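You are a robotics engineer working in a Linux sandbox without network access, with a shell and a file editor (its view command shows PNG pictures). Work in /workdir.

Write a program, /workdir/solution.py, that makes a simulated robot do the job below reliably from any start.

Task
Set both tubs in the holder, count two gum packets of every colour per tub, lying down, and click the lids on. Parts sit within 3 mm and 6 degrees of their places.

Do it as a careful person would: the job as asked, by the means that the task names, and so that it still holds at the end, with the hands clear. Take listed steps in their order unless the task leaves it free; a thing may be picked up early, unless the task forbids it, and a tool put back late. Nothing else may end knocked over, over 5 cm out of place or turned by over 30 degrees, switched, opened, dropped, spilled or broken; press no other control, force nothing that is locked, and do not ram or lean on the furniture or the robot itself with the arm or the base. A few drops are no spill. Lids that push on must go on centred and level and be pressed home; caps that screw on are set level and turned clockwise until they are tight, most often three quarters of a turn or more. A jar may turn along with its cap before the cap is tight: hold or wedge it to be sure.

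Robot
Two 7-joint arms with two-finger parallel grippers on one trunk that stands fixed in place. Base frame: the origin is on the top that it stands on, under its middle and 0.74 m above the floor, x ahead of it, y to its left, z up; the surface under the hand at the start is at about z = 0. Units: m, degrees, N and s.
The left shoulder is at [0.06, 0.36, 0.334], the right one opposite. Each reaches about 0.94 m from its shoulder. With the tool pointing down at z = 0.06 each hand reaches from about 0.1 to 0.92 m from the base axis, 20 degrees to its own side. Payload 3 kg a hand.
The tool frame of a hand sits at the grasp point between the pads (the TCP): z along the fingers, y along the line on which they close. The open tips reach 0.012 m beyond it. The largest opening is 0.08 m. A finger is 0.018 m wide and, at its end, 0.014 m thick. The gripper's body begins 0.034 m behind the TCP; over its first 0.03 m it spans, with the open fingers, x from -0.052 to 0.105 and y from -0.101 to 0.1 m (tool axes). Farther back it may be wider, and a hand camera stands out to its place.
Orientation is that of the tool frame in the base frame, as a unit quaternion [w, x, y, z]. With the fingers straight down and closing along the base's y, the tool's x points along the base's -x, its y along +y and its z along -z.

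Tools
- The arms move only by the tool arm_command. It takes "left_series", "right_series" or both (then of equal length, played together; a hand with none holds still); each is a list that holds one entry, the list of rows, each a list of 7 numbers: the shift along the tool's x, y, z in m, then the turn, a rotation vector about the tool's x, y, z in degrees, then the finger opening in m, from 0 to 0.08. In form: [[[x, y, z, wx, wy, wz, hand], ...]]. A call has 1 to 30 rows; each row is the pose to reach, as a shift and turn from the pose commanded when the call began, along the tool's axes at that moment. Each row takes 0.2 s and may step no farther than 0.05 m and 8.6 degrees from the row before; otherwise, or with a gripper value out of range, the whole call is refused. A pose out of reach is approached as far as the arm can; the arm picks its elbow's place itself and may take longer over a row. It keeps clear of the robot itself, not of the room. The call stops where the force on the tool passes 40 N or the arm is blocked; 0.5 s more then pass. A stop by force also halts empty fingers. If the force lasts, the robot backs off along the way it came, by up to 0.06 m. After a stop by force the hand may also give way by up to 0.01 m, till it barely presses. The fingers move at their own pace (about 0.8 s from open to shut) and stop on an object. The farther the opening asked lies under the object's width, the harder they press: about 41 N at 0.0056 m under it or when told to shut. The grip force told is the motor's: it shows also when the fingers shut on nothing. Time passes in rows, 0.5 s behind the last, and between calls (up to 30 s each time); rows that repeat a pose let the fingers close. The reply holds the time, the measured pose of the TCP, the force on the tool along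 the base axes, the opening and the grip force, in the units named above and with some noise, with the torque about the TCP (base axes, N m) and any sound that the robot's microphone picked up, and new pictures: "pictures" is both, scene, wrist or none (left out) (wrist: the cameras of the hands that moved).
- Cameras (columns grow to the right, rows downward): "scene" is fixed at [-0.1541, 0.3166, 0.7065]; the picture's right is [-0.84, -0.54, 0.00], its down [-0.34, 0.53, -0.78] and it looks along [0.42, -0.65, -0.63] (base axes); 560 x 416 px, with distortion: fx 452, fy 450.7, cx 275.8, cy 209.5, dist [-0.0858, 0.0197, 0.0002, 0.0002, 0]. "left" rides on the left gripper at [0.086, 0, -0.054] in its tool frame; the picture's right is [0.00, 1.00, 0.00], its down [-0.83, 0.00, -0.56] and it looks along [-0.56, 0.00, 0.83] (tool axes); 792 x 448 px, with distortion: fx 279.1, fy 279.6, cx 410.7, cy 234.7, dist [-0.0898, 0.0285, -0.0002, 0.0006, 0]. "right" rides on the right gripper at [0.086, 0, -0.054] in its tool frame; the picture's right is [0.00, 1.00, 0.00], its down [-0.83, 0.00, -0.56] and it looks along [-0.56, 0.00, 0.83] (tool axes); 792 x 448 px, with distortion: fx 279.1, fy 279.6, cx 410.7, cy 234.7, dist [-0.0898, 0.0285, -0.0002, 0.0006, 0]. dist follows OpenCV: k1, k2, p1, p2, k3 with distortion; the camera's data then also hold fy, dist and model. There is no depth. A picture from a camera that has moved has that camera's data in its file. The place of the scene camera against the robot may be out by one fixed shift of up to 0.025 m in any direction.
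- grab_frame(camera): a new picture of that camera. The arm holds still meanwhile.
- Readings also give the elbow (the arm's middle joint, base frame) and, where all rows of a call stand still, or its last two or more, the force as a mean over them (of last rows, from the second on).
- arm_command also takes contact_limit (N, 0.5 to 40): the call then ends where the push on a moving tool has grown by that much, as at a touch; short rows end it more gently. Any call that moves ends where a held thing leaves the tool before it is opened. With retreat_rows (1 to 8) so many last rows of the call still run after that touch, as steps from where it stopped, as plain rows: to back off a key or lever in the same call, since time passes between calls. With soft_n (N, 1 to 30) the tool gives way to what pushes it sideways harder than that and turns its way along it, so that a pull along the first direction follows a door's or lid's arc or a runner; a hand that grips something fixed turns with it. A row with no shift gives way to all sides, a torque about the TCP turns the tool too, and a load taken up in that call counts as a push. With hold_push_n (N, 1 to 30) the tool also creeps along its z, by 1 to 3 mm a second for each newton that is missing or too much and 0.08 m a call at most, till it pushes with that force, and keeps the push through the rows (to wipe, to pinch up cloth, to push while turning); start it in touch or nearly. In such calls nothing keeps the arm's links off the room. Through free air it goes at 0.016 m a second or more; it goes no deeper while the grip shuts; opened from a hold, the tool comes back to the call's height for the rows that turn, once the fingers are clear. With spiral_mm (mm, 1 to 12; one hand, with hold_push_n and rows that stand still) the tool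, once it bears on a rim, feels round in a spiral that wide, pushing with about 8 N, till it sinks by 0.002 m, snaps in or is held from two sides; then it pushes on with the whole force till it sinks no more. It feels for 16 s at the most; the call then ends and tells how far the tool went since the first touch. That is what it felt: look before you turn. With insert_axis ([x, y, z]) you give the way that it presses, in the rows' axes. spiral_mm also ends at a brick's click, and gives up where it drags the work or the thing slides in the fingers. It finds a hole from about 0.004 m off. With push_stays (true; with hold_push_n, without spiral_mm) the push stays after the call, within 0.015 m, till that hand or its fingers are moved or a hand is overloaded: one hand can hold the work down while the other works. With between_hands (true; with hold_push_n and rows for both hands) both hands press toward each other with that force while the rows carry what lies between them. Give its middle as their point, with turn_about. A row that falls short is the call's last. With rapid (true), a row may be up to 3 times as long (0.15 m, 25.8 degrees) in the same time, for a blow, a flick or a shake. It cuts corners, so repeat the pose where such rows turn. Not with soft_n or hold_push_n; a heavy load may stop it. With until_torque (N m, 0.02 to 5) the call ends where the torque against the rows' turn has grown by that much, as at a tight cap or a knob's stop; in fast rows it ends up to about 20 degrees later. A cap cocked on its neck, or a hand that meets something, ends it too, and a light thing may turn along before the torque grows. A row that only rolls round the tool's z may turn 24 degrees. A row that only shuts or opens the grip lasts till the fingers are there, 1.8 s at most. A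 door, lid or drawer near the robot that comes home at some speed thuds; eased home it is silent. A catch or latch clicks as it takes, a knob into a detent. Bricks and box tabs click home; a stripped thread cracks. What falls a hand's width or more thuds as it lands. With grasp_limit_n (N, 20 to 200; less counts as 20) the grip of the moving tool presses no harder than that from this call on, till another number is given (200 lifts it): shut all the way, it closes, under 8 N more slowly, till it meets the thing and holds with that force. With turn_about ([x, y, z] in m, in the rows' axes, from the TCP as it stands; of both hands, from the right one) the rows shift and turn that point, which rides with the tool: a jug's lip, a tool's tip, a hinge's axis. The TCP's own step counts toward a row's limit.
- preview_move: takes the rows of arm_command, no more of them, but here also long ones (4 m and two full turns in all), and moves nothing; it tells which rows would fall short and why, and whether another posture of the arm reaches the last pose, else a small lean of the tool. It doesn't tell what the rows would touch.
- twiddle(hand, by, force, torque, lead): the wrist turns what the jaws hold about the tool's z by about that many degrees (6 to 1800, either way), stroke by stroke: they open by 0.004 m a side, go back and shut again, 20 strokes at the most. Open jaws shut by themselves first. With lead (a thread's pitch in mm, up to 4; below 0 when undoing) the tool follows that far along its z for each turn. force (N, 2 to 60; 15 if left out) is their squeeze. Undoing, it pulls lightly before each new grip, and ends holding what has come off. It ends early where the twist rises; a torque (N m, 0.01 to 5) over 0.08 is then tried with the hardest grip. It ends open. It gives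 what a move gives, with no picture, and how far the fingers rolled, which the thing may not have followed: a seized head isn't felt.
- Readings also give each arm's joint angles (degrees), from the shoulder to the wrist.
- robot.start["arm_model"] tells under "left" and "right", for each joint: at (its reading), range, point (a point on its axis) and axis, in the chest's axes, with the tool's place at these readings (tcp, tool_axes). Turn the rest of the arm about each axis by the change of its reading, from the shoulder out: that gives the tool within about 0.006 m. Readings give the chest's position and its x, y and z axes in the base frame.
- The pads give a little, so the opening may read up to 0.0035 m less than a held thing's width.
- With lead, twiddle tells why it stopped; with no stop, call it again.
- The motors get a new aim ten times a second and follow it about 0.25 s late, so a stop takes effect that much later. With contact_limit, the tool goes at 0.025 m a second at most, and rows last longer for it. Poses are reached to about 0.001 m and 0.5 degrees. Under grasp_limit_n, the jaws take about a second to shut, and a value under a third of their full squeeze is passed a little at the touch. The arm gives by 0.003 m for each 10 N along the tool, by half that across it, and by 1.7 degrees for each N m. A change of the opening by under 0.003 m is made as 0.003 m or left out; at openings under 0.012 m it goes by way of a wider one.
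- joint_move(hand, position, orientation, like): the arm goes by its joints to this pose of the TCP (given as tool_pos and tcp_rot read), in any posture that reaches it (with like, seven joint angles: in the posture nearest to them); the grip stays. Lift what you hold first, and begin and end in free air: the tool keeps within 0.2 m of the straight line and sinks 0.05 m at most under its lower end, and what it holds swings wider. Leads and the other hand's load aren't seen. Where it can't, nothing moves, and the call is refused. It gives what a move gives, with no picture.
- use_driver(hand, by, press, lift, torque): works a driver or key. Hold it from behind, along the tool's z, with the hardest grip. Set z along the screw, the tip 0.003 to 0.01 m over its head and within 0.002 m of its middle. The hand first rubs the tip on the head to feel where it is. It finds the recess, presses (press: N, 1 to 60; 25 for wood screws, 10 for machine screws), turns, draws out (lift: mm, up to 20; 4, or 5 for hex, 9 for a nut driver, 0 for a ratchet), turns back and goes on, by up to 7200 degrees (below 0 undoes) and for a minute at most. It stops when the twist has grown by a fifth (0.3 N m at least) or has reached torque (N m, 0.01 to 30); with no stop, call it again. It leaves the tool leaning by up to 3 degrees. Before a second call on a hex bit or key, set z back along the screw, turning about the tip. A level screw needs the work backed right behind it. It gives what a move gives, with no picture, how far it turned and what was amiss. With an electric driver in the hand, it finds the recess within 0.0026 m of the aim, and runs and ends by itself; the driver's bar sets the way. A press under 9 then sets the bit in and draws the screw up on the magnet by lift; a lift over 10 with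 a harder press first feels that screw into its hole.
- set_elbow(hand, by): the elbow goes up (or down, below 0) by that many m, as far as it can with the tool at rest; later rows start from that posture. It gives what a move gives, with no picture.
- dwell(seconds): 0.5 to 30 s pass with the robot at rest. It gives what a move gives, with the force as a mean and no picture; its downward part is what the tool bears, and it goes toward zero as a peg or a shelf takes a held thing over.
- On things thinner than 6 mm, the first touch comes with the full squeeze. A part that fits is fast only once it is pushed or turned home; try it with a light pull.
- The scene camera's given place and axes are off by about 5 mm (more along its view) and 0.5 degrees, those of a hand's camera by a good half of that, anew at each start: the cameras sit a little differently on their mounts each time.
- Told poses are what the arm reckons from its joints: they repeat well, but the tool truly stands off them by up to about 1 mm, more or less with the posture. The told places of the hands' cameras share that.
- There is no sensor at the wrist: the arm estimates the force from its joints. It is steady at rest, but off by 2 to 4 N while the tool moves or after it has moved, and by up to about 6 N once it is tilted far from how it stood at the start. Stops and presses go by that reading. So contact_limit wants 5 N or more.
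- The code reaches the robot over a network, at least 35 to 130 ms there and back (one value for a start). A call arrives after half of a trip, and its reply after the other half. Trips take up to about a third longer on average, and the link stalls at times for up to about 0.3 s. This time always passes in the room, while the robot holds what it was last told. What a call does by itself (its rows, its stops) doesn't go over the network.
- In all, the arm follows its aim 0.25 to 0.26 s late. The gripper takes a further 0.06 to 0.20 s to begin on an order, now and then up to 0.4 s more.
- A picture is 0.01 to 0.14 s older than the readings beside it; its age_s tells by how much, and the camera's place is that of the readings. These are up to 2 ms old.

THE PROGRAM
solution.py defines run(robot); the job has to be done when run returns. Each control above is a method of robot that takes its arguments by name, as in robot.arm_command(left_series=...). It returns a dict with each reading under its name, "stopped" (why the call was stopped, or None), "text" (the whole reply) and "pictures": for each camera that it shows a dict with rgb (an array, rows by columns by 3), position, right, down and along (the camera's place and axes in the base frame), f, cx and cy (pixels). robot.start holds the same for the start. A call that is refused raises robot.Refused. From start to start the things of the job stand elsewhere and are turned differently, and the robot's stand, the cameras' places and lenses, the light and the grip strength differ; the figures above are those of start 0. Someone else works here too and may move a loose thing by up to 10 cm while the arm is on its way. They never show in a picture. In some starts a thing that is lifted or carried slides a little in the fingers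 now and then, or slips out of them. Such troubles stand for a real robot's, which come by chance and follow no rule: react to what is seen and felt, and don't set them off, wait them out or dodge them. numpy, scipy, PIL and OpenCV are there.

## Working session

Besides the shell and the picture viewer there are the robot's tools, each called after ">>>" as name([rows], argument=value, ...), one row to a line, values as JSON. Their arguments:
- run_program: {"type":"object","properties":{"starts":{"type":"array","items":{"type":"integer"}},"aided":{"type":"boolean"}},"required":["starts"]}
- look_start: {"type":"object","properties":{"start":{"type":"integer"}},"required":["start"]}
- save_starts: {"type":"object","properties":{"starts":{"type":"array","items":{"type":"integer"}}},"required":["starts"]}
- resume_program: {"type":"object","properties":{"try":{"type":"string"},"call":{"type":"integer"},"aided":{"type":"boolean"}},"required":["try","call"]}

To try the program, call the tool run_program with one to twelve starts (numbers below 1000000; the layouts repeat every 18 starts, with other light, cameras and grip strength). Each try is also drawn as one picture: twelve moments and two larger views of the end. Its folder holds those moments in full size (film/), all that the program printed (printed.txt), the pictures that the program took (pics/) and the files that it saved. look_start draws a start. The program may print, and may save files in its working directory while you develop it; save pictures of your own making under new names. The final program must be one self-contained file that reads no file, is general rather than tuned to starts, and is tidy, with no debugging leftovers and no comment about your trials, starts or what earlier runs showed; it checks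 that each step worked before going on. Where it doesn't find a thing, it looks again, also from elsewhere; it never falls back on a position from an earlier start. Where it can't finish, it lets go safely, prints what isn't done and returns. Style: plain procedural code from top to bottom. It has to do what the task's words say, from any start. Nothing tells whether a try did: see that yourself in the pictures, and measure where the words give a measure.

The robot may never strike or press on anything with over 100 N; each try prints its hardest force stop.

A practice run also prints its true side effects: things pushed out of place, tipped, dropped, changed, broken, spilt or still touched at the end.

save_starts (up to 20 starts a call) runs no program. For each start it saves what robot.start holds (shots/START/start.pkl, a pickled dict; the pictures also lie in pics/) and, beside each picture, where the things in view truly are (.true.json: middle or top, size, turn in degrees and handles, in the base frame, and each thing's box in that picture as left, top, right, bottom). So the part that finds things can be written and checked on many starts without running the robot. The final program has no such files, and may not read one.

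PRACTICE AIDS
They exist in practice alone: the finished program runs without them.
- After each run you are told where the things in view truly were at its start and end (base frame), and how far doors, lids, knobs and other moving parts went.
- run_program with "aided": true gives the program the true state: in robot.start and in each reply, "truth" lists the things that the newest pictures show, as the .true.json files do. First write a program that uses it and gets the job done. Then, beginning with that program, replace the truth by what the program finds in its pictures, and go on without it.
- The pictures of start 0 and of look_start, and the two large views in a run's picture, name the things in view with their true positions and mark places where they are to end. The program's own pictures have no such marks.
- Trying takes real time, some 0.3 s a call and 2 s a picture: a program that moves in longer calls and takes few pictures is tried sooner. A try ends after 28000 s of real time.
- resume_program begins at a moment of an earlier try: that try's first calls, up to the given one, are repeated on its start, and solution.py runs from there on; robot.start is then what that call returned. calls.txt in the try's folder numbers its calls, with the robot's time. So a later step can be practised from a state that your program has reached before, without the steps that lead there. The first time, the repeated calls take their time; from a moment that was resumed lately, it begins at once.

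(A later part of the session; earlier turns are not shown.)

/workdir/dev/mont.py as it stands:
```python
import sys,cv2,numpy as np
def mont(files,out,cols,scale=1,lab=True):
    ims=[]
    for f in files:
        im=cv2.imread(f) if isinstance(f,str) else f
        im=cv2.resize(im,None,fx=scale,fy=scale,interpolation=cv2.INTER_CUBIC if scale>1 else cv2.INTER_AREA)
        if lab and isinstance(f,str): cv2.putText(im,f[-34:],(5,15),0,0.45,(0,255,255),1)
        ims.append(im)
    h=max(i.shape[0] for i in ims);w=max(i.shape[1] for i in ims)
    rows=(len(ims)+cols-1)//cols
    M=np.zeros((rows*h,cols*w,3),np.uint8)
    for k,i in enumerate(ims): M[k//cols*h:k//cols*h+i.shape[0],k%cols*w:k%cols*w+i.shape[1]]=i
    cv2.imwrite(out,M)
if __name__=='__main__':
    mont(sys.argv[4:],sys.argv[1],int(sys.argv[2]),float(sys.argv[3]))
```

View /workdir/v/a.png

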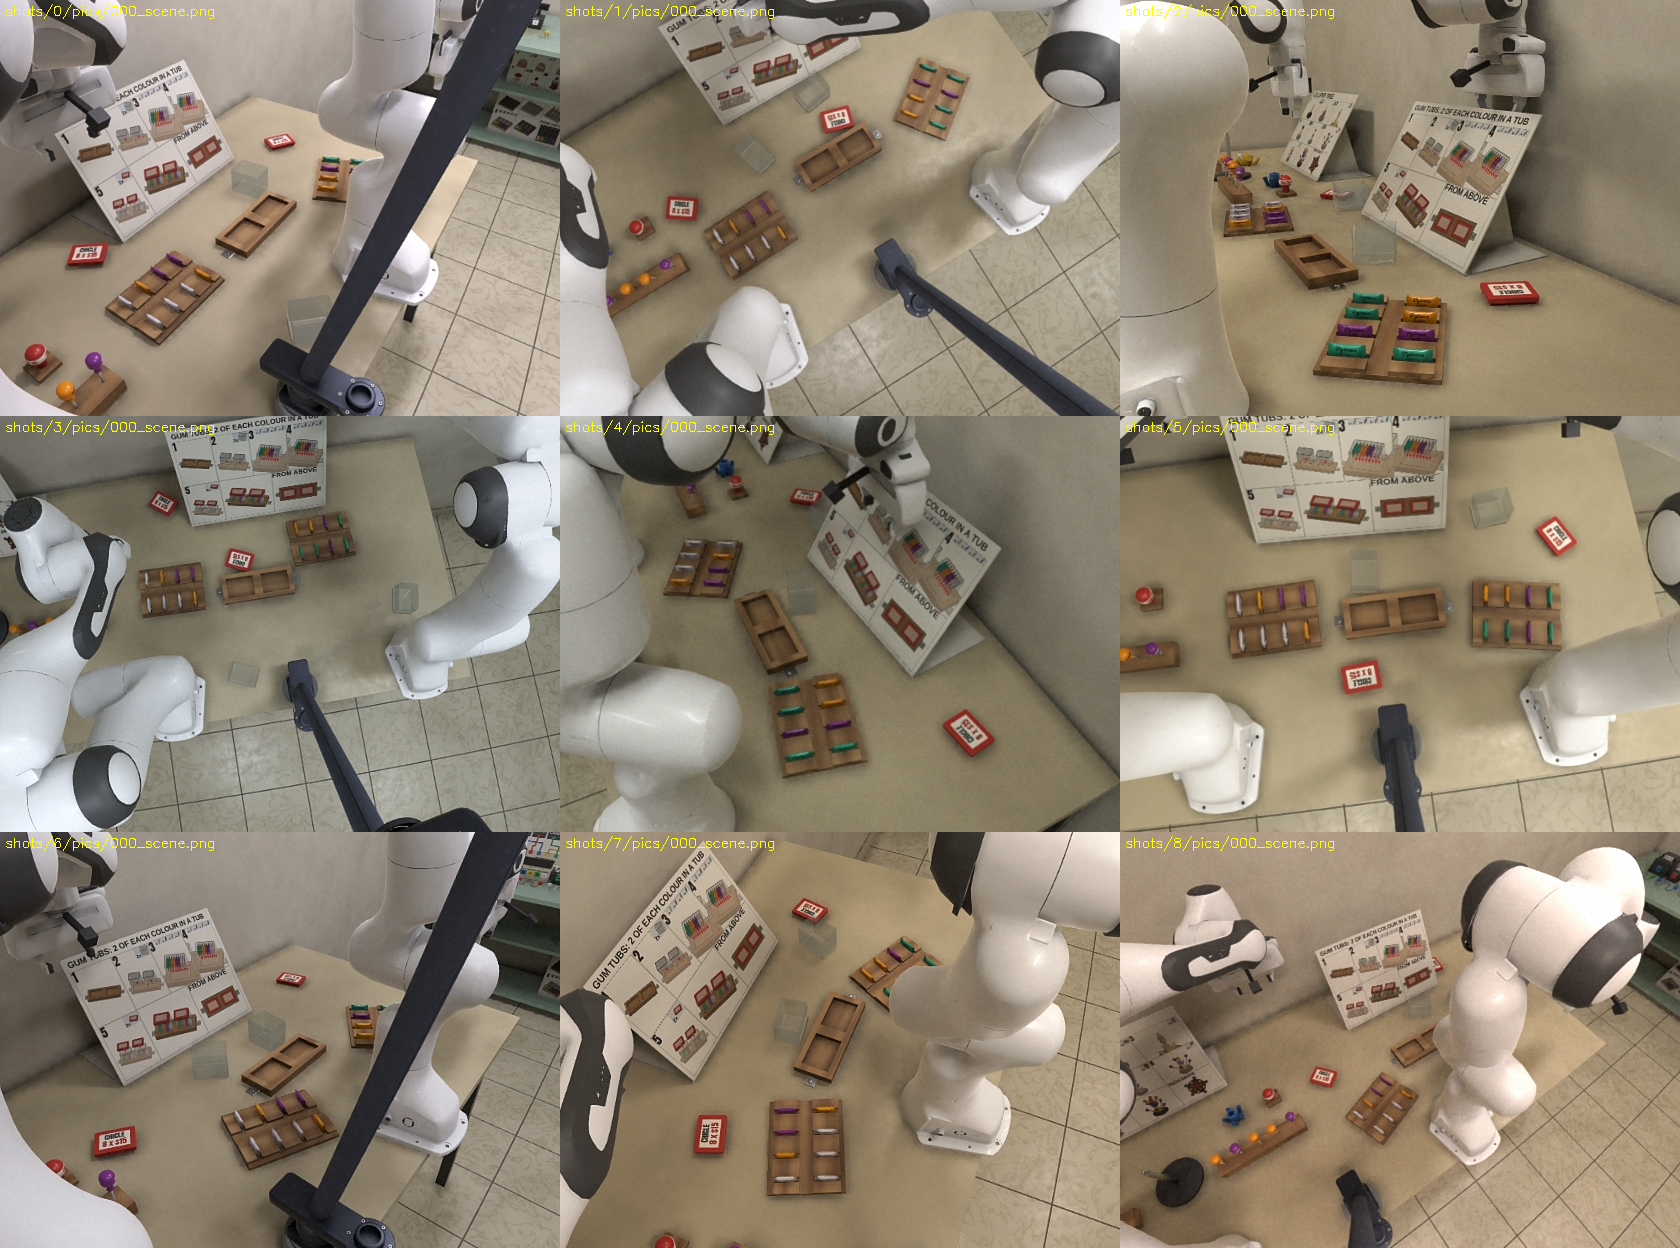

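View /workdir/v/b.png

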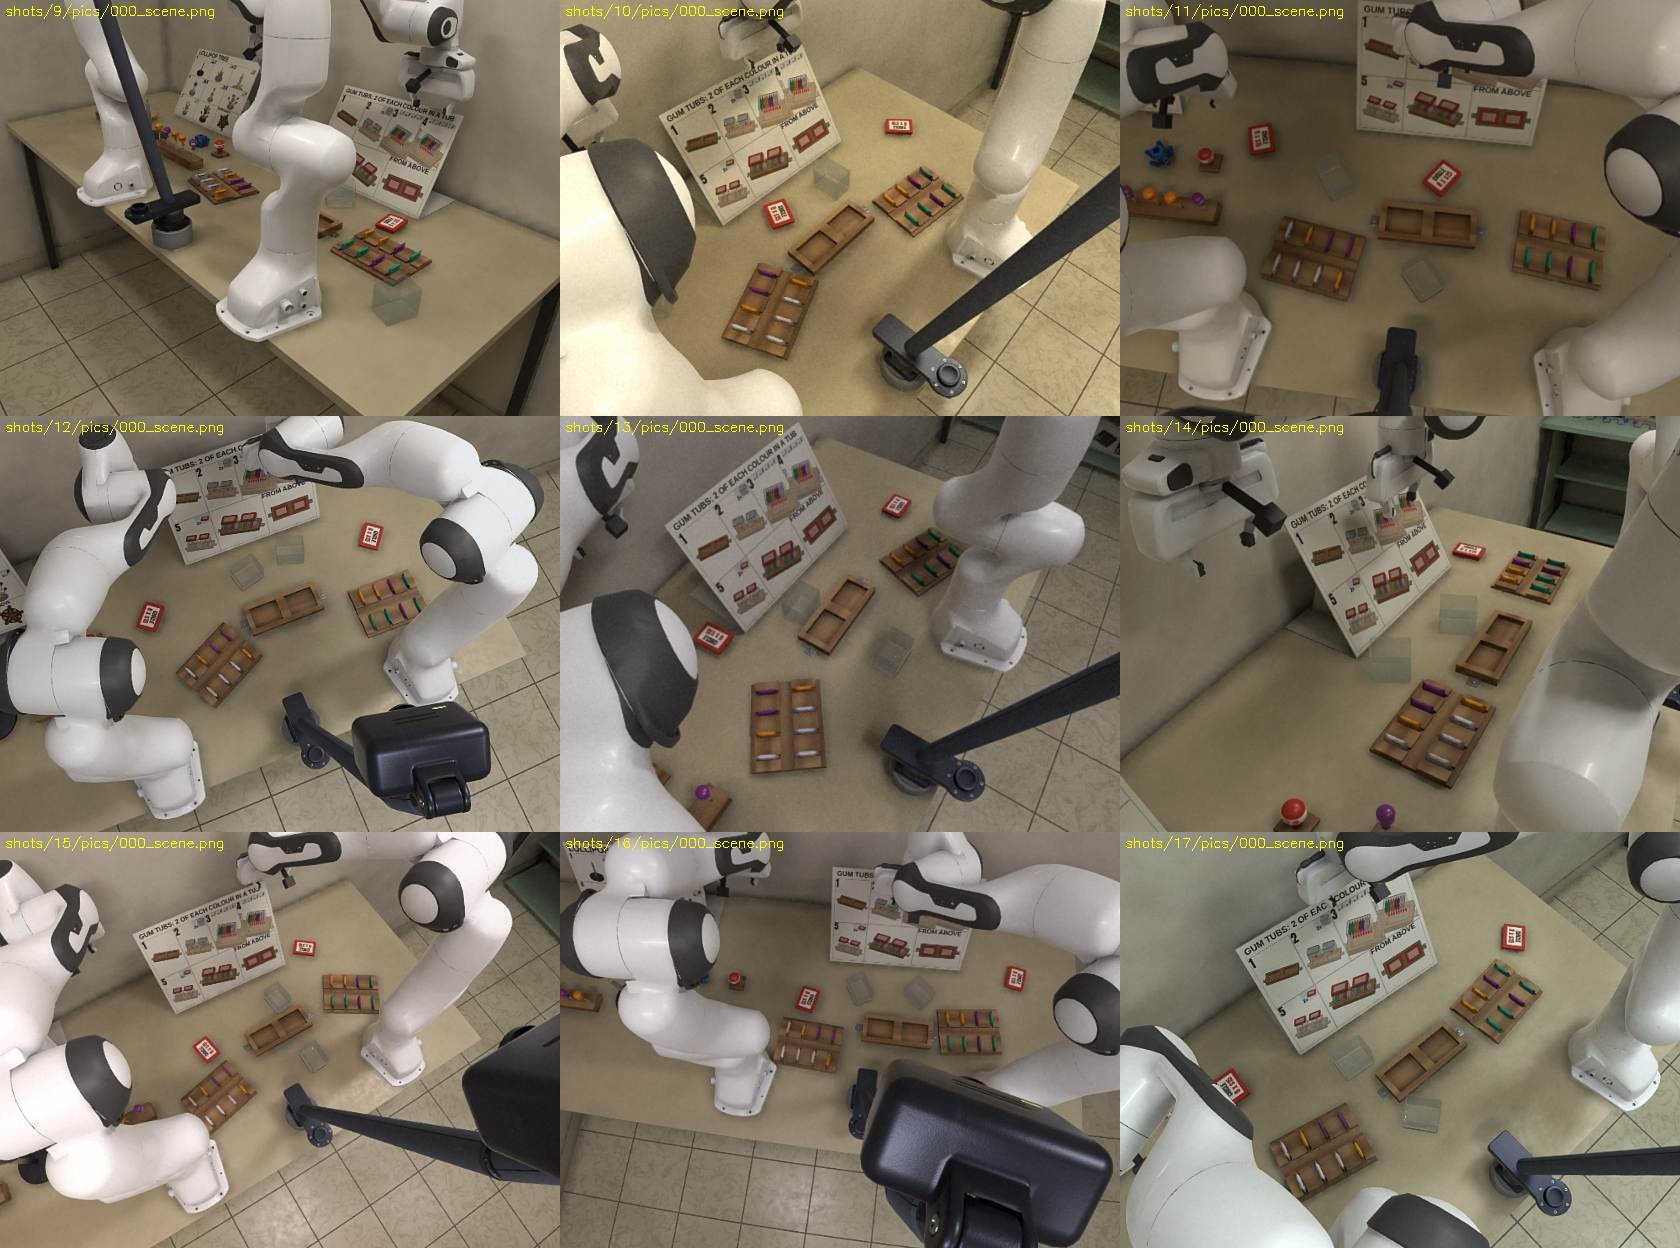

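View /workdir/v/c.png

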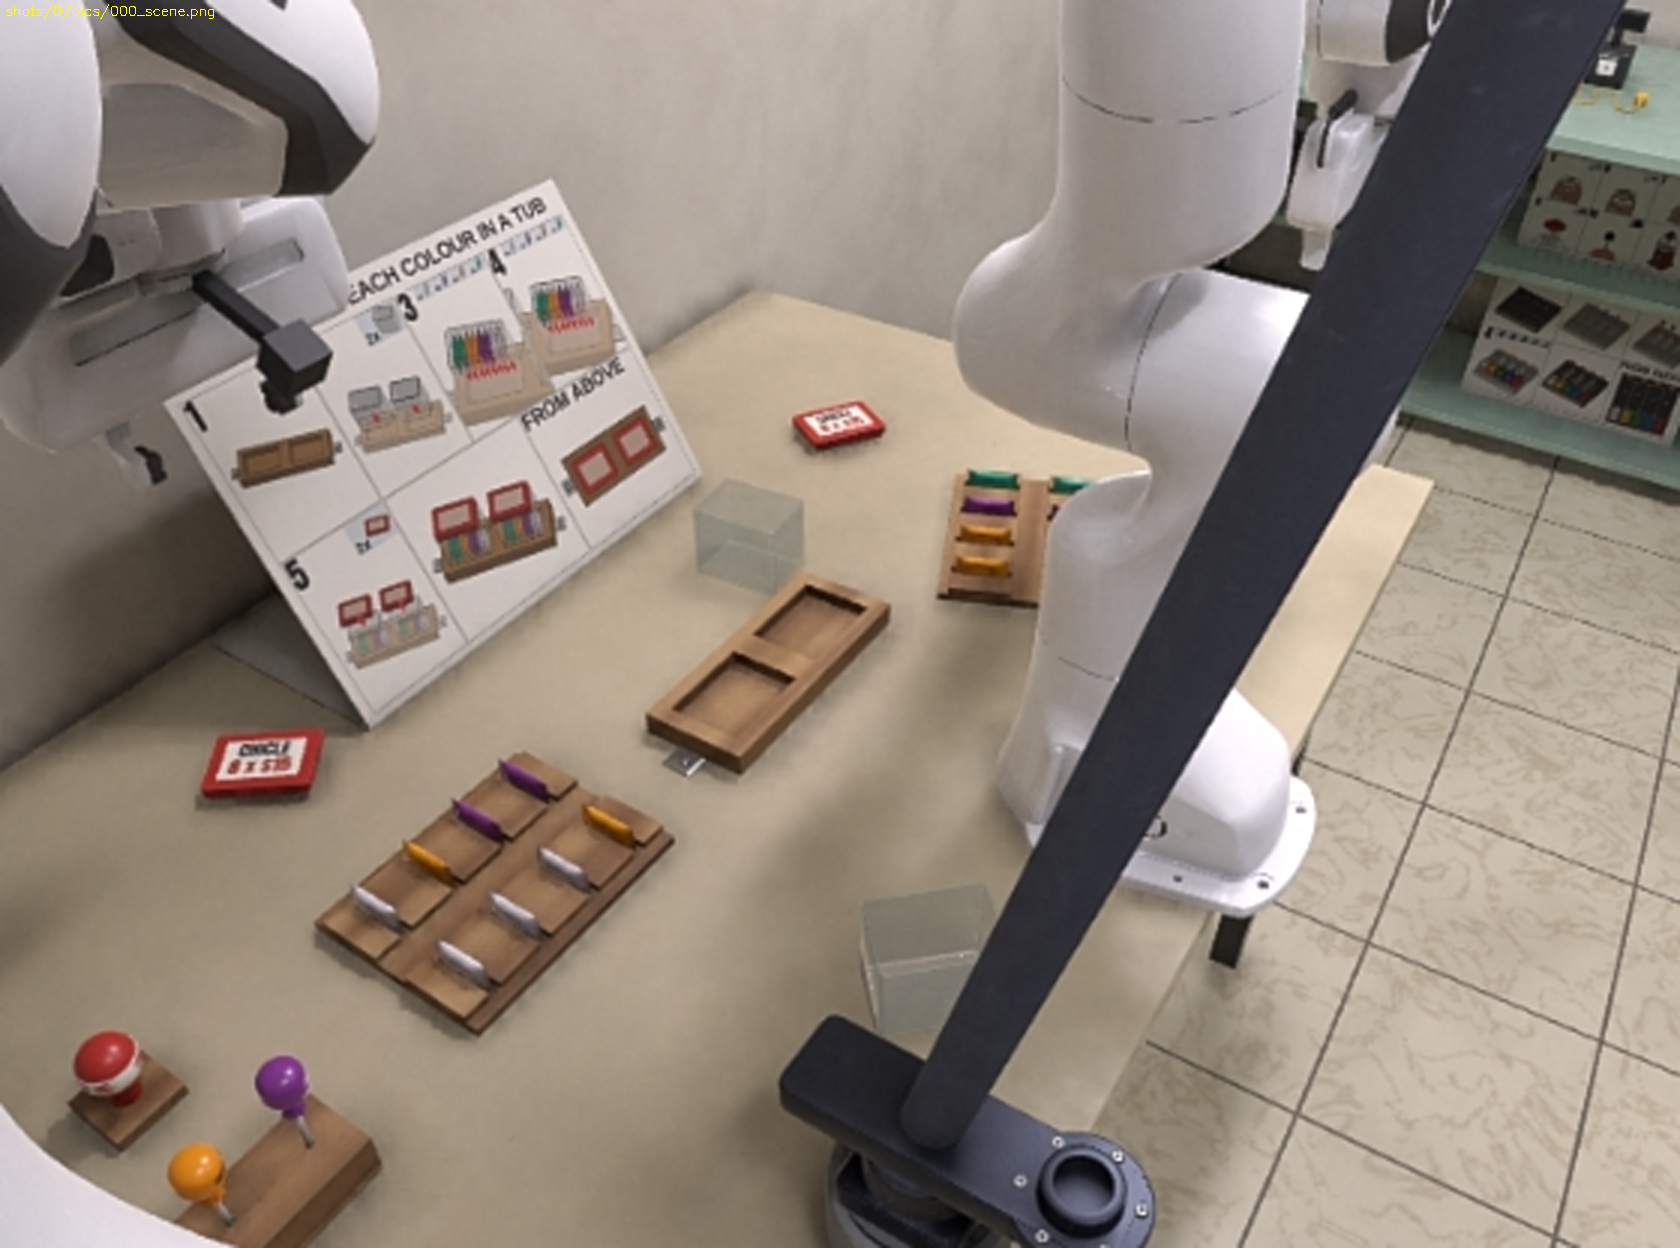

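>>> look_start(start=5)

```text
t: 0.0
left_tool_pos: [0.5855, 0.3711, 0.2955]
left_tcp_rot: [0.0, 0.0, 1.0, 0.0]
left_ft_force: [0.0, 0.0, 0.0]
left_wrist_torque: [0.0, 0.0, 0.0]
left_opening: 0.08
left_gripper_force: 0.0
left_joint angles: [-1.3, -1.5, 0.1, 125.9, 0.0, 55.5, -1.2]
left_elbow: [0.1341, 0.3621, 0.652]
right_tool_pos: [0.5735, -0.36, 0.241]
right_tcp_rot: [0.001, 0.0, 1.0, 0.0]
right_ft_force: [0.0, 0.0, 0.0]
right_wrist_torque: [0.0, 0.0, 0.0]
right_opening: 0.08
right_gripper_force: 0.0
right_joint angles: [1.6, 1.0, -1.6, 131.9, 0.0, 47.1, 0.0]
right_elbow: [0.148, -0.3602, 0.6491]
chest position: [-0.0001, 0.0001, 0.3341]
chest axes: [[1.0, 0.0, 0.0], [0.0, 1.0, 0.0], [0.0, 0.0, 1.0]]
pictures: runs/002_start5/pics/000_scene.png, runs/002_start5/pics/000_right.png, runs/002_start5/pics/000_left.png
```

```bash
cd /workdir; python3 dev/mont.py v/a.png 2 1 $(for i in 2 5 9 14; do echo shots/$i/pics/000_left.png shots/$i/pics/000_right.png; done); ls . pics
```

```text
.:
dev
pics
runs
shots
start0
v

pics:
```

View /workdir/v/a.png

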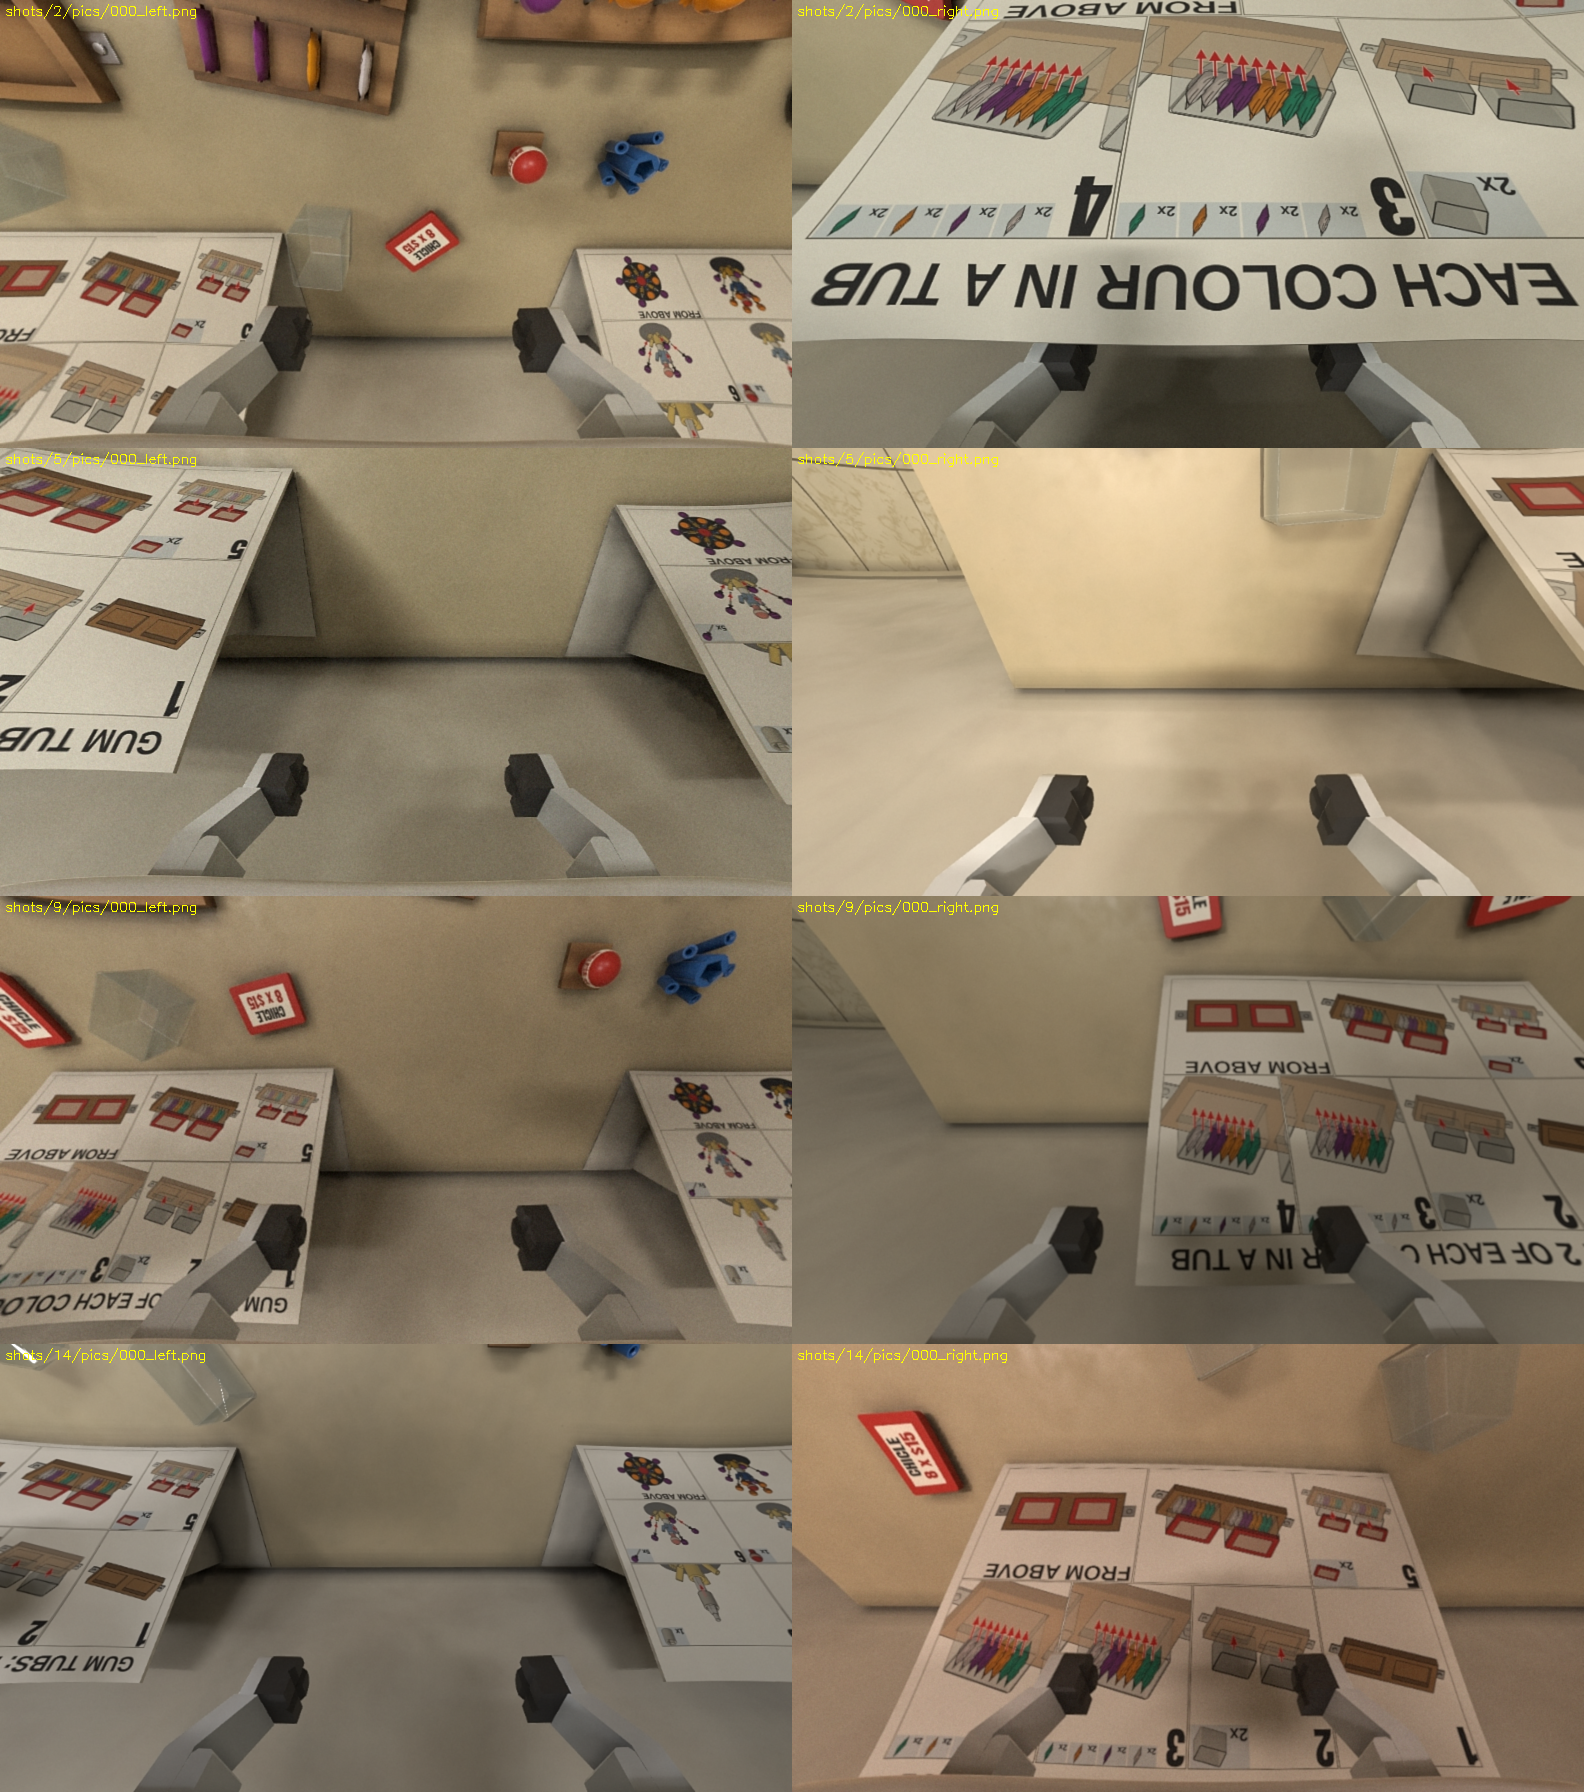

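```bash
cd /workdir; python3 -c "
import cv2
im=cv2.imread('shots/2/pics/000_right.png')[:345]
im=cv2.rotate(im,cv2.ROTATE_180)
cv2.imwrite('v/a.png',cv2.resize(im,None,fx=2.4,fy=2.4,interpolation=cv2.INTER_CUBIC))
"; python3 dev/mont.py v/b.png 1 2.5 runs/002_start5/pics/000_scene.png
```

```text
(no output)
```

View /workdir/v/a.png

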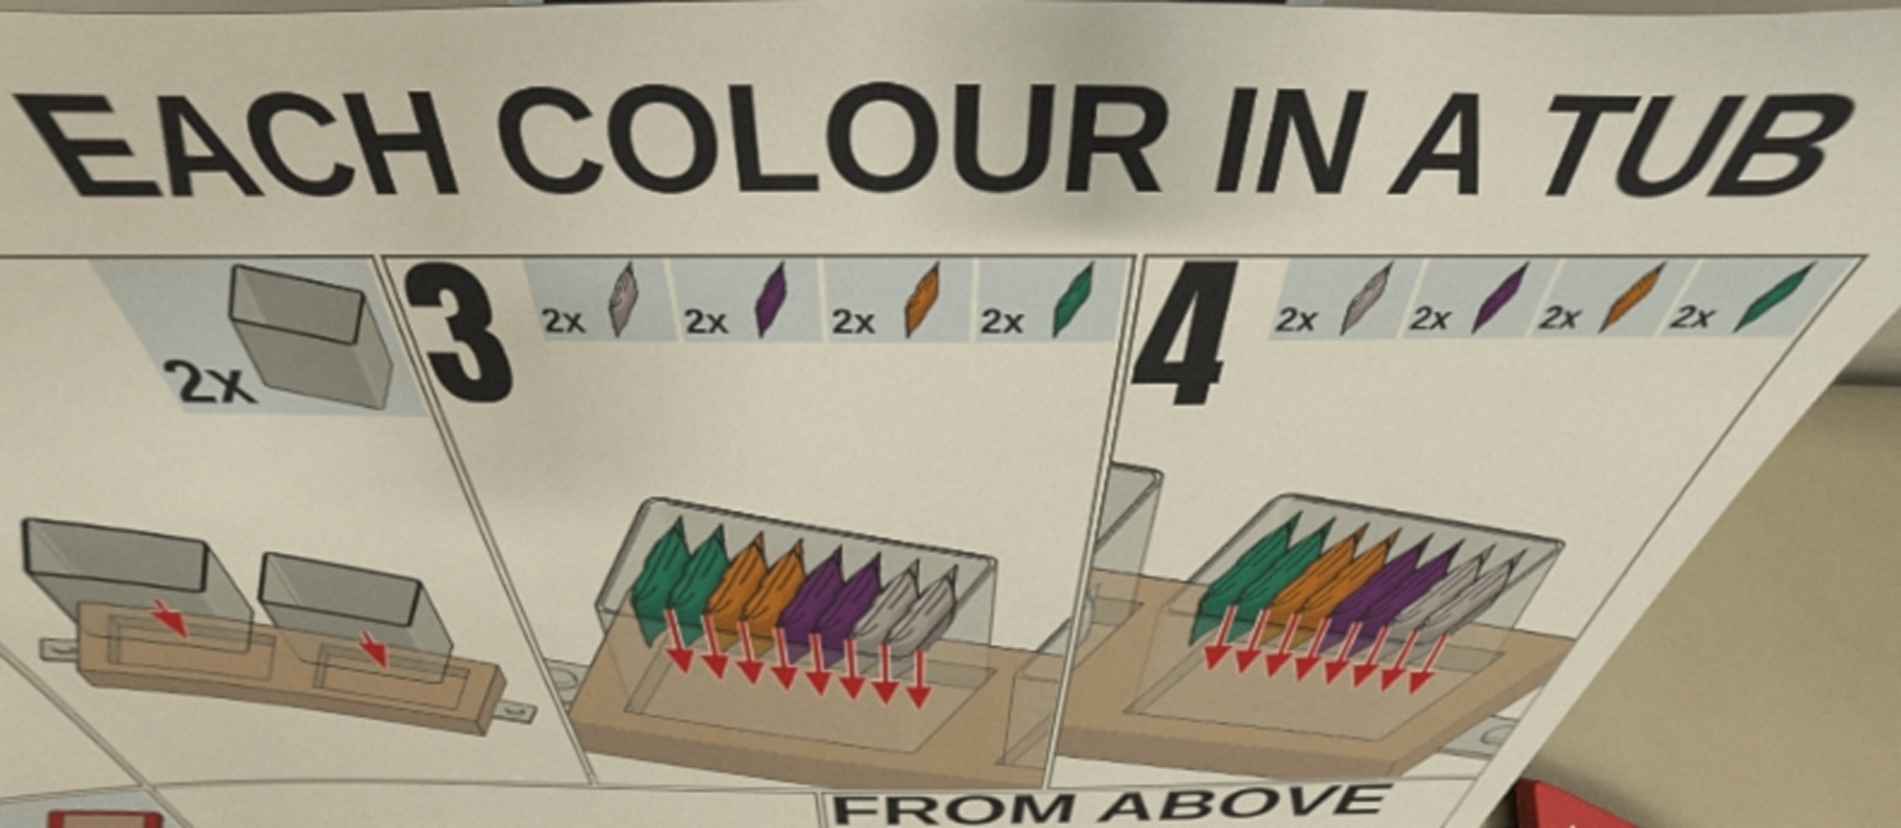

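View /workdir/v/b.png

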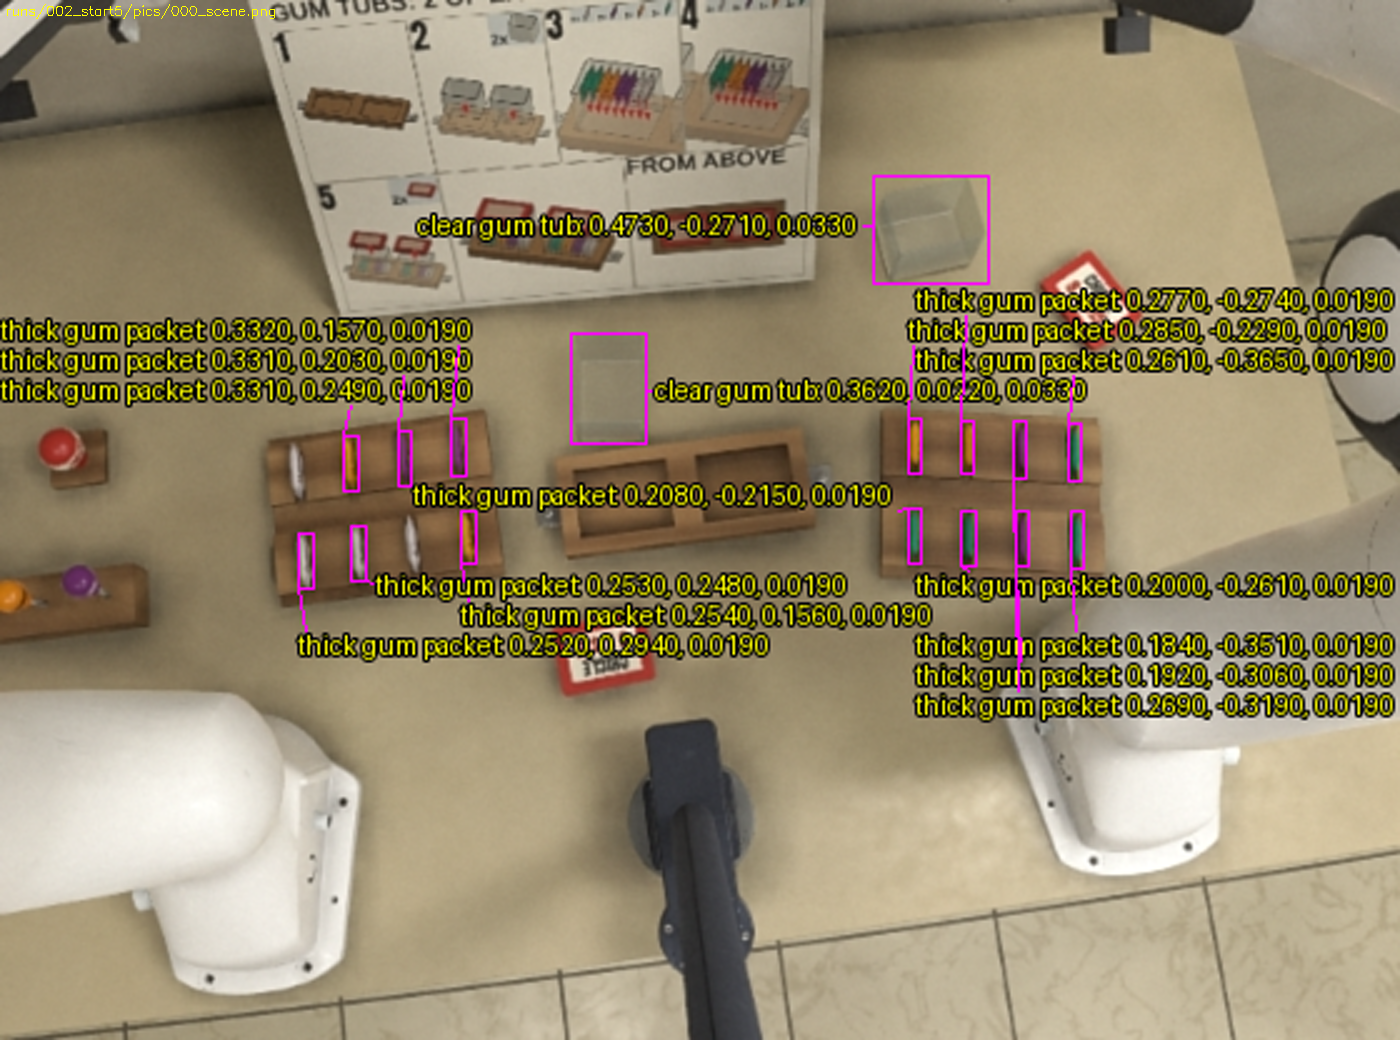

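```bash
cd /workdir; cat > dev/lay.py <<'E'
import json,numpy as np
for i in range(18):
    t=json.load(open(f'shots/{i}/pics/000_scene.true.json'))['things']
    P=np.array([x['centre'][:2] for x in t if 'packet' in x['name']])
    T=np.array([x['centre'][:2] for x in t if 'packet' not in x['name']])
    dl=np.hypot(*(P-[.06,.36]).T); dr=np.hypot(*(P-[.06,-.36]).T)
    bad=[(tuple(p.tolist()),round(a,2),round(b,2)) for p,a,b in zip(P,dl.tolist(),dr.tolist()) if not(.25<a<.72 or .25<b<.72)]
    print(i,P.min(0),P.max(0),bad)
E
python3 dev/lay.py
cat > solution.py <<'E'
import numpy as np, pickle, time, os, sys
from scipy.spatial.transform import Rotation as Rot, Slerp

DOWN=np.diag([-1.,1.,-1.])
S={}
def rz(a): return Rot.from_euler('z',a,degrees=True).as_matrix()
def ry(a): return Rot.from_euler('y',a,degrees=True).as_matrix()
def ori(yaw,tilt=0): return rz(yaw)@DOWN@ry(tilt)
def pose(h):
    r=S['r']; q=r[h+'_tcp_rot']
    return np.array(r[h+'_tool_pos']),Rot.from_quat([q[1],q[2],q[3],q[0]]).as_matrix()
def move(robot,h,p,R,op=0.08,pic='none',**kw):
    while True:
        p0,R0=pose(h)
        d=R0.T@(np.array(p)-p0); w=Rot.from_matrix(R0.T@R).as_rotvec(degrees=True)
        n=int(max(np.linalg.norm(d)/0.04,np.linalg.norm(w)/8))+1
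        rows=[[*(d*k/n),*(w*k/n),op] for k in range(1,min(n,30)+1)]
        t=time.time()
        r=robot.arm_command(**{h+'_series':[rows]},pictures=pic,**kw); S['r']=r
        p1,R1=pose(h)
        print(h,'n',n,'t',r['t'],'real',round(time.time()-t,2),'err',np.round((p1-p)*1000,1),np.round(Rot.from_matrix(R1@R.T).as_rotvec(degrees=True),2),r['stopped'],r[h+'_joint angles'],r[h+'_ft_force'])
        if n<=30: return r
def run(robot):
    print(os.getcwd(),sys.version,[a for a in dir(robot) if not a.startswith('_')])
    S['r']=robot.start
    log=[]
    def shot(h):
        t=time.time()
        r=robot.grab_frame(camera=h); print('grab',round(time.time()-t,2),r.get('t'),list(r.keys()))
        log.append((h,r,S['r'][h+'_tool_pos'],S['r'][h+'_tcp_rot']))
    for h in('left','right'):
        p,R=pose(h); r=move(robot,h,[p[0],p[1],0.38],R)
    print(r['text'])
    move(robot,'left',[0.36,0.36,0.38],ori(0,34)); shot('left')
    move(robot,'right',[0.36,-0.3,0.38],ori(0,34)); shot('right')
    move(robot,'right',[0.36,-0.05,0.38],ori(0,34)); shot('right')
    for (x,y) in[(0.26,-0.03)]:
        for yaw in(0,90,180):
            R=ori(yaw,15); c=np.array([x,y,0.02])-(R@np.array([-0.56,0,0.83]))*0.2
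            move(robot,'right',c-R@np.array([0.086,0,-0.054]),R); shot('right')
    move(robot,'right',[0.3,-0.03,0.2],ori(90,0))
    for (x,y,yaw,tilt,d) in[(0.26,-0.03,90,0,0.2),(0.362,0.022,90,0,.2),(0.15,0.03,120,0,.2),(0.15,0.03,90,-10,.17),(0.29,0.2,90,0,.2)]:
        R=ori(yaw,tilt); c=np.array([x,y,0.02])-(R@np.array([-0.56,0,0.83]))*d
        if y>0.1: move(robot,'left',[0.36,0.6,0.38],ori(0,0))
        move(robot,'right',c-R@np.array([0.086,0,-0.054]),R); shot('right')
    t=time.time()
    r=robot.preview_move(right_series=[[[0,0.5,0,0,0,0,0.08],[0,0.5,0.1,0,0,170,0.08]]]); print(r,time.time()-t)
    pickle.dump(log,open('log.pkl','wb'))
E
```

```text
0 [ 0.167 -0.679] [0.392 0.017] [((0.167, -0.552), 0.92, 0.22), ((0.239, -0.521), 0.9, 0.24)]
1 [ 0.221 -0.402] [0.401 0.328] [((0.283, -0.328), 0.72, 0.23)]
2 [ 0.239 -0.402] [0.394 0.351] [((0.266, 0.351), 0.21, 0.74), ((0.25, -0.357), 0.74, 0.19)]
3 [ 0.308 -0.213] [0.479 0.397] []
4 [ 0.184 -0.349] [0.369 0.303] [((0.262, -0.332), 0.72, 0.2)]
5 [ 0.184 -0.365] [0.332 0.294] [((0.184, -0.351), 0.72, 0.12), ((0.261, -0.365), 0.75, 0.2)]
6 [ 0.143 -0.685] [ 0.307 -0.086] [((0.162, -0.574), 0.94, 0.24), ((0.224, -0.528), 0.9, 0.23)]
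7 [ 0.171 -0.733] [ 0.335 -0.132] []
8 [ 0.132 -0.733] [ 0.276 -0.14 ] []
9 [ 0.224 -0.457] [0.369 0.244] [((0.291, -0.365), 0.76, 0.23), ((0.291, -0.411), 0.8, 0.24)]
10 [ 0.192 -0.439] [0.351 0.142] [((0.192, -0.43), 0.8, 0.15), ((0.269, -0.439), 0.83, 0.22), ((0.28, -0.347), 0.74, 0.22), ((0.197, -0.384), 0.76, 0.14), ((0.275, -0.393), 0.78, 0.22)]
11 [ 0.17  -0.394] [0.346 0.279] [((0.252, -0.384), 0.77, 0.19), ((0.257, -0.339), 0.73, 0.2)]
12 [ 0.171 -0.431] [0.304 0.183] [((0.187, -0.429), 0.8, 0.14), ((0.265, -0.431), 0.82, 0.22), ((0.267, -0.339), 0.73, 0.21), ((0.188, -0.383), 0.75, 0.13), ((0.266, -0.385), 0.77, 0.21)]
13 [ 0.158 -0.569] [0.337 0.099] [((0.205, -0.413), 0.79, 0.15), ((0.189, -0.456), 0.83, 0.16), ((0.158, -0.543), 0.91, 0.21), ((0.278, -0.439), 0.83, 0.23), ((0.263, -0.483), 0.87, 0.24), ((0.174, -0.499), 0.87, 0.18)]
14 [ 0.241 -0.455] [0.329 0.247] [((0.25, -0.363), 0.75, 0.19), ((0.251, -0.455), 0.84, 0.21), ((0.251, -0.409), 0.79, 0.2)]
15 [ 0.123 -0.444] [0.33  0.251] [((0.191, -0.404), 0.78, 0.14), ((0.258, -0.444), 0.83, 0.22), ((0.306, -0.366), 0.77, 0.25), ((0.215, -0.364), 0.74, 0.16), ((0.282, -0.405), 0.8, 0.23)]
16 [ 0.103 -0.375] [0.297 0.252] [((0.22, -0.375), 0.75, 0.16), ((0.297, -0.365), 0.76, 0.24)]
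17 [ 0.251 -0.353] [0.367 0.35 ] [((0.278, 0.35), 0.22, 0.74), ((0.29, -0.353), 0.75, 0.23)]
```

>>> run_program(starts=[5], aided=true)

```text
start 5: the program ran to its end; ended at 30 s after 27 calls; force stops 0; side effects: none; picture: runs/003_start5/film.png
truly, at the start (base frame, m): clear gum tub middle [0.362, 0.022, 0.033], turned -7.0 degrees; thick gum packet middle [0.208, -0.215, 0.019], turned -10.0 degrees; thick gum packet middle [0.2, -0.261, 0.019], turned -10.0 degrees; thick gum packet middle [0.254, 0.156, 0.019], turned 1.0 degrees; thick gum packet middle [0.331, 0.249, 0.019], turned 1.0 degrees; thick gum packet middle [0.331, 0.203, 0.019], turned 1.0 degrees; thick gum packet middle [0.332, 0.157, 0.019], turned 1.0 degrees; thick gum packet middle [0.252, 0.294, 0.019], turned 1.0 degrees; thick gum packet middle [0.253, 0.248, 0.019], turned 1.0 degrees; clear gum tub middle [0.473, -0.271, 0.033], turned -84.0 degrees; thick gum packet middle [0.184, -0.351, 0.019], turned -10.0 degrees; thick gum packet middle [0.261, -0.365, 0.019], turned -10.0 degrees; thick gum packet middle [0.285, -0.229, 0.019], turned -10.0 degrees; thick gum packet middle [0.277, -0.274, 0.019], turned -10.0 degrees; thick gum packet middle [0.192, -0.306, 0.019], turned -10.0 degrees; thick gum packet middle [0.269, -0.319, 0.019], turned -10.0 degrees
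truly, at the end (base frame, m): clear gum tub middle [0.362, 0.022, 0.033], turned -7.0 degrees; thick gum packet middle [0.208, -0.215, 0.019], turned -10.0 degrees; thick gum packet middle [0.2, -0.261, 0.019], turned -10.0 degrees; thick gum packet middle [0.254, 0.156, 0.019], turned 1.0 degrees; thick gum packet middle [0.331, 0.249, 0.019], turned 1.0 degrees; thick gum packet middle [0.331, 0.203, 0.019], turned 1.0 degrees; thick gum packet middle [0.332, 0.157, 0.019], turned 1.0 degrees; thick gum packet middle [0.252, 0.294, 0.019], turned 1.0 degrees; thick gum packet middle [0.253, 0.248, 0.019], turned 1.0 degrees; clear gum tub middle [0.473, -0.271, 0.033], turned -84.0 degrees; thick gum packet middle [0.184, -0.351, 0.019], turned -10.0 degrees; thick gum packet middle [0.261, -0.365, 0.019], turned -10.0 degrees; thick gum packet middle [0.285, -0.229, 0.019], turned -10.0 degrees; thick gum packet middle [0.277, -0.274, 0.019], turned -10.0 degrees; thick gum packet middle [0.192, -0.306, 0.019], turned -10.0 degrees; thick gum packet middle [0.269, -0.319, 0.019], turned -10.0 degrees
 m and 0.0 degrees; another posture of the arm reaches the last pose)', 'truth': [{'name': 'clear gum tub', 'centre': [0.362, 0.022, 0.033], 'size': [0.078, 0.058, 0.066], 'yaw': -7.0, 'tilt': 0, 'foot_top_z': [0.0, 0.066]}, {'name': 'thick gum packet', 'centre': [0.208, -0.215, 0.019], 'size': [0.046, 0.021, 0.008], 'yaw': -10.0, 'tilt': 90, 'foot_top_z': [0.008, 0.029]}, {'name': 'thick gum packet', 'centre': [0.2, -0.261, 0.019], 'size': [0.046, 0.021, 0.008], 'yaw': -10.0, 'tilt': 90, 'foot_top_z': [0.008, 0.029]}, {'name': 'thick gum packet', 'centre': [0.254, 0.156, 0.019], 'size': [0.046, 0.021, 0.008], 'yaw': 1.0, 'tilt': 90, 'foot_top_z': [0.008, 0.029]}, {'name':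 'thick gum packet', 'centre': [0.331, 0.249, 0.019], 'size': [0.046, 0.021, 0.008], 'yaw': 1.0, 'tilt': 90, 'foot_top_z': [0.008, 0.029]}, {'name': 'thick gum packet', 'centre': [0.331, 0.203, 0.019], 'size': [0.046, 0.021, 0.008], 'yaw': 1.0, 'tilt': 90, 'foot_top_z': [0.008, 0.029]}, {'name': 'thick gum packet', 'centre': [0.332, 0.157, 0.019], 'size': [0.046, 0.021, 0.008], 'yaw': 1.0, 'tilt': 90, 'foot_top_z': [0.008, 0.029]}, {'name': 'thick gum packet', 'centre': [0.252, 0.294, 0.019], 'size': [0.046, 0.021, 0.008], 'yaw': 1.0, 'tilt': 90, 'foot_top_z': [0.008, 0.029]}, {'name': 'thick gum packet', 'centre': [0.253, 0.248, 0.019], 'size': [0.046, 0.021, 0.008], 'yaw': 1.0, 'tilt': 90, 'foot_top_z': [0.008, 0.029]}, {'name': 'clear gum tub', 'centre': [0.473, -0.271, 0.033], 'size': [0.078, 0.058, 0.066], 'yaw': -84.0, 'tilt': 0, 'foot_top_z': [0.0, 0.066]}, {'name': 'thick gum packet', 'centre': [0.184, -0.351, 0.019], 'size': [0.046, 0.021, 0.008], 'yaw': -10.0, 'tilt': 90, 'foot_top_z': [0.008, 0.029]}, {'name': 'thick gum packet', 'centre': [0.261, -0.365, 0.019], 'size': [0.046, 0.021, 0.008], 'yaw': -10.0, 'tilt': 90, 'foot_top_z': [0.008, 0.029]}, {'name': 'thick gum packet', 'centre': [0.285, -0.229, 0.019], 'size': [0.046, 0.021, 0.008], 'yaw': -10.0, 'tilt': 90, 'foot_top_z': [0.008, 0.029]}, {'name': 'thick gum packet', 'centre': [0.277, -0.274, 0.019], 'size': [0.046, 0.021, 0.008], 'yaw': -10.0, 'tilt': 90, 'foot_top_z': [0.008, 0.029]}, {'name': 'thick gum packet', 'centre': [0.192, -0.306, 0.019], 'size': [0.046, 0.021, 0.008], 'yaw': -10.0, 'tilt': 90, 'foot_top_z': [0.008, 0.029]}, {'name': 'thick gum packet', 'centre': [0.269, -0.319, 0.019], 'size': [0.046, 0.021, 0.008], 'yaw': -10.0, 'tilt': 90, 'foot_top_z': [0.008, 0.029]}], 'pictures': {}} 1.2017230987548828
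```

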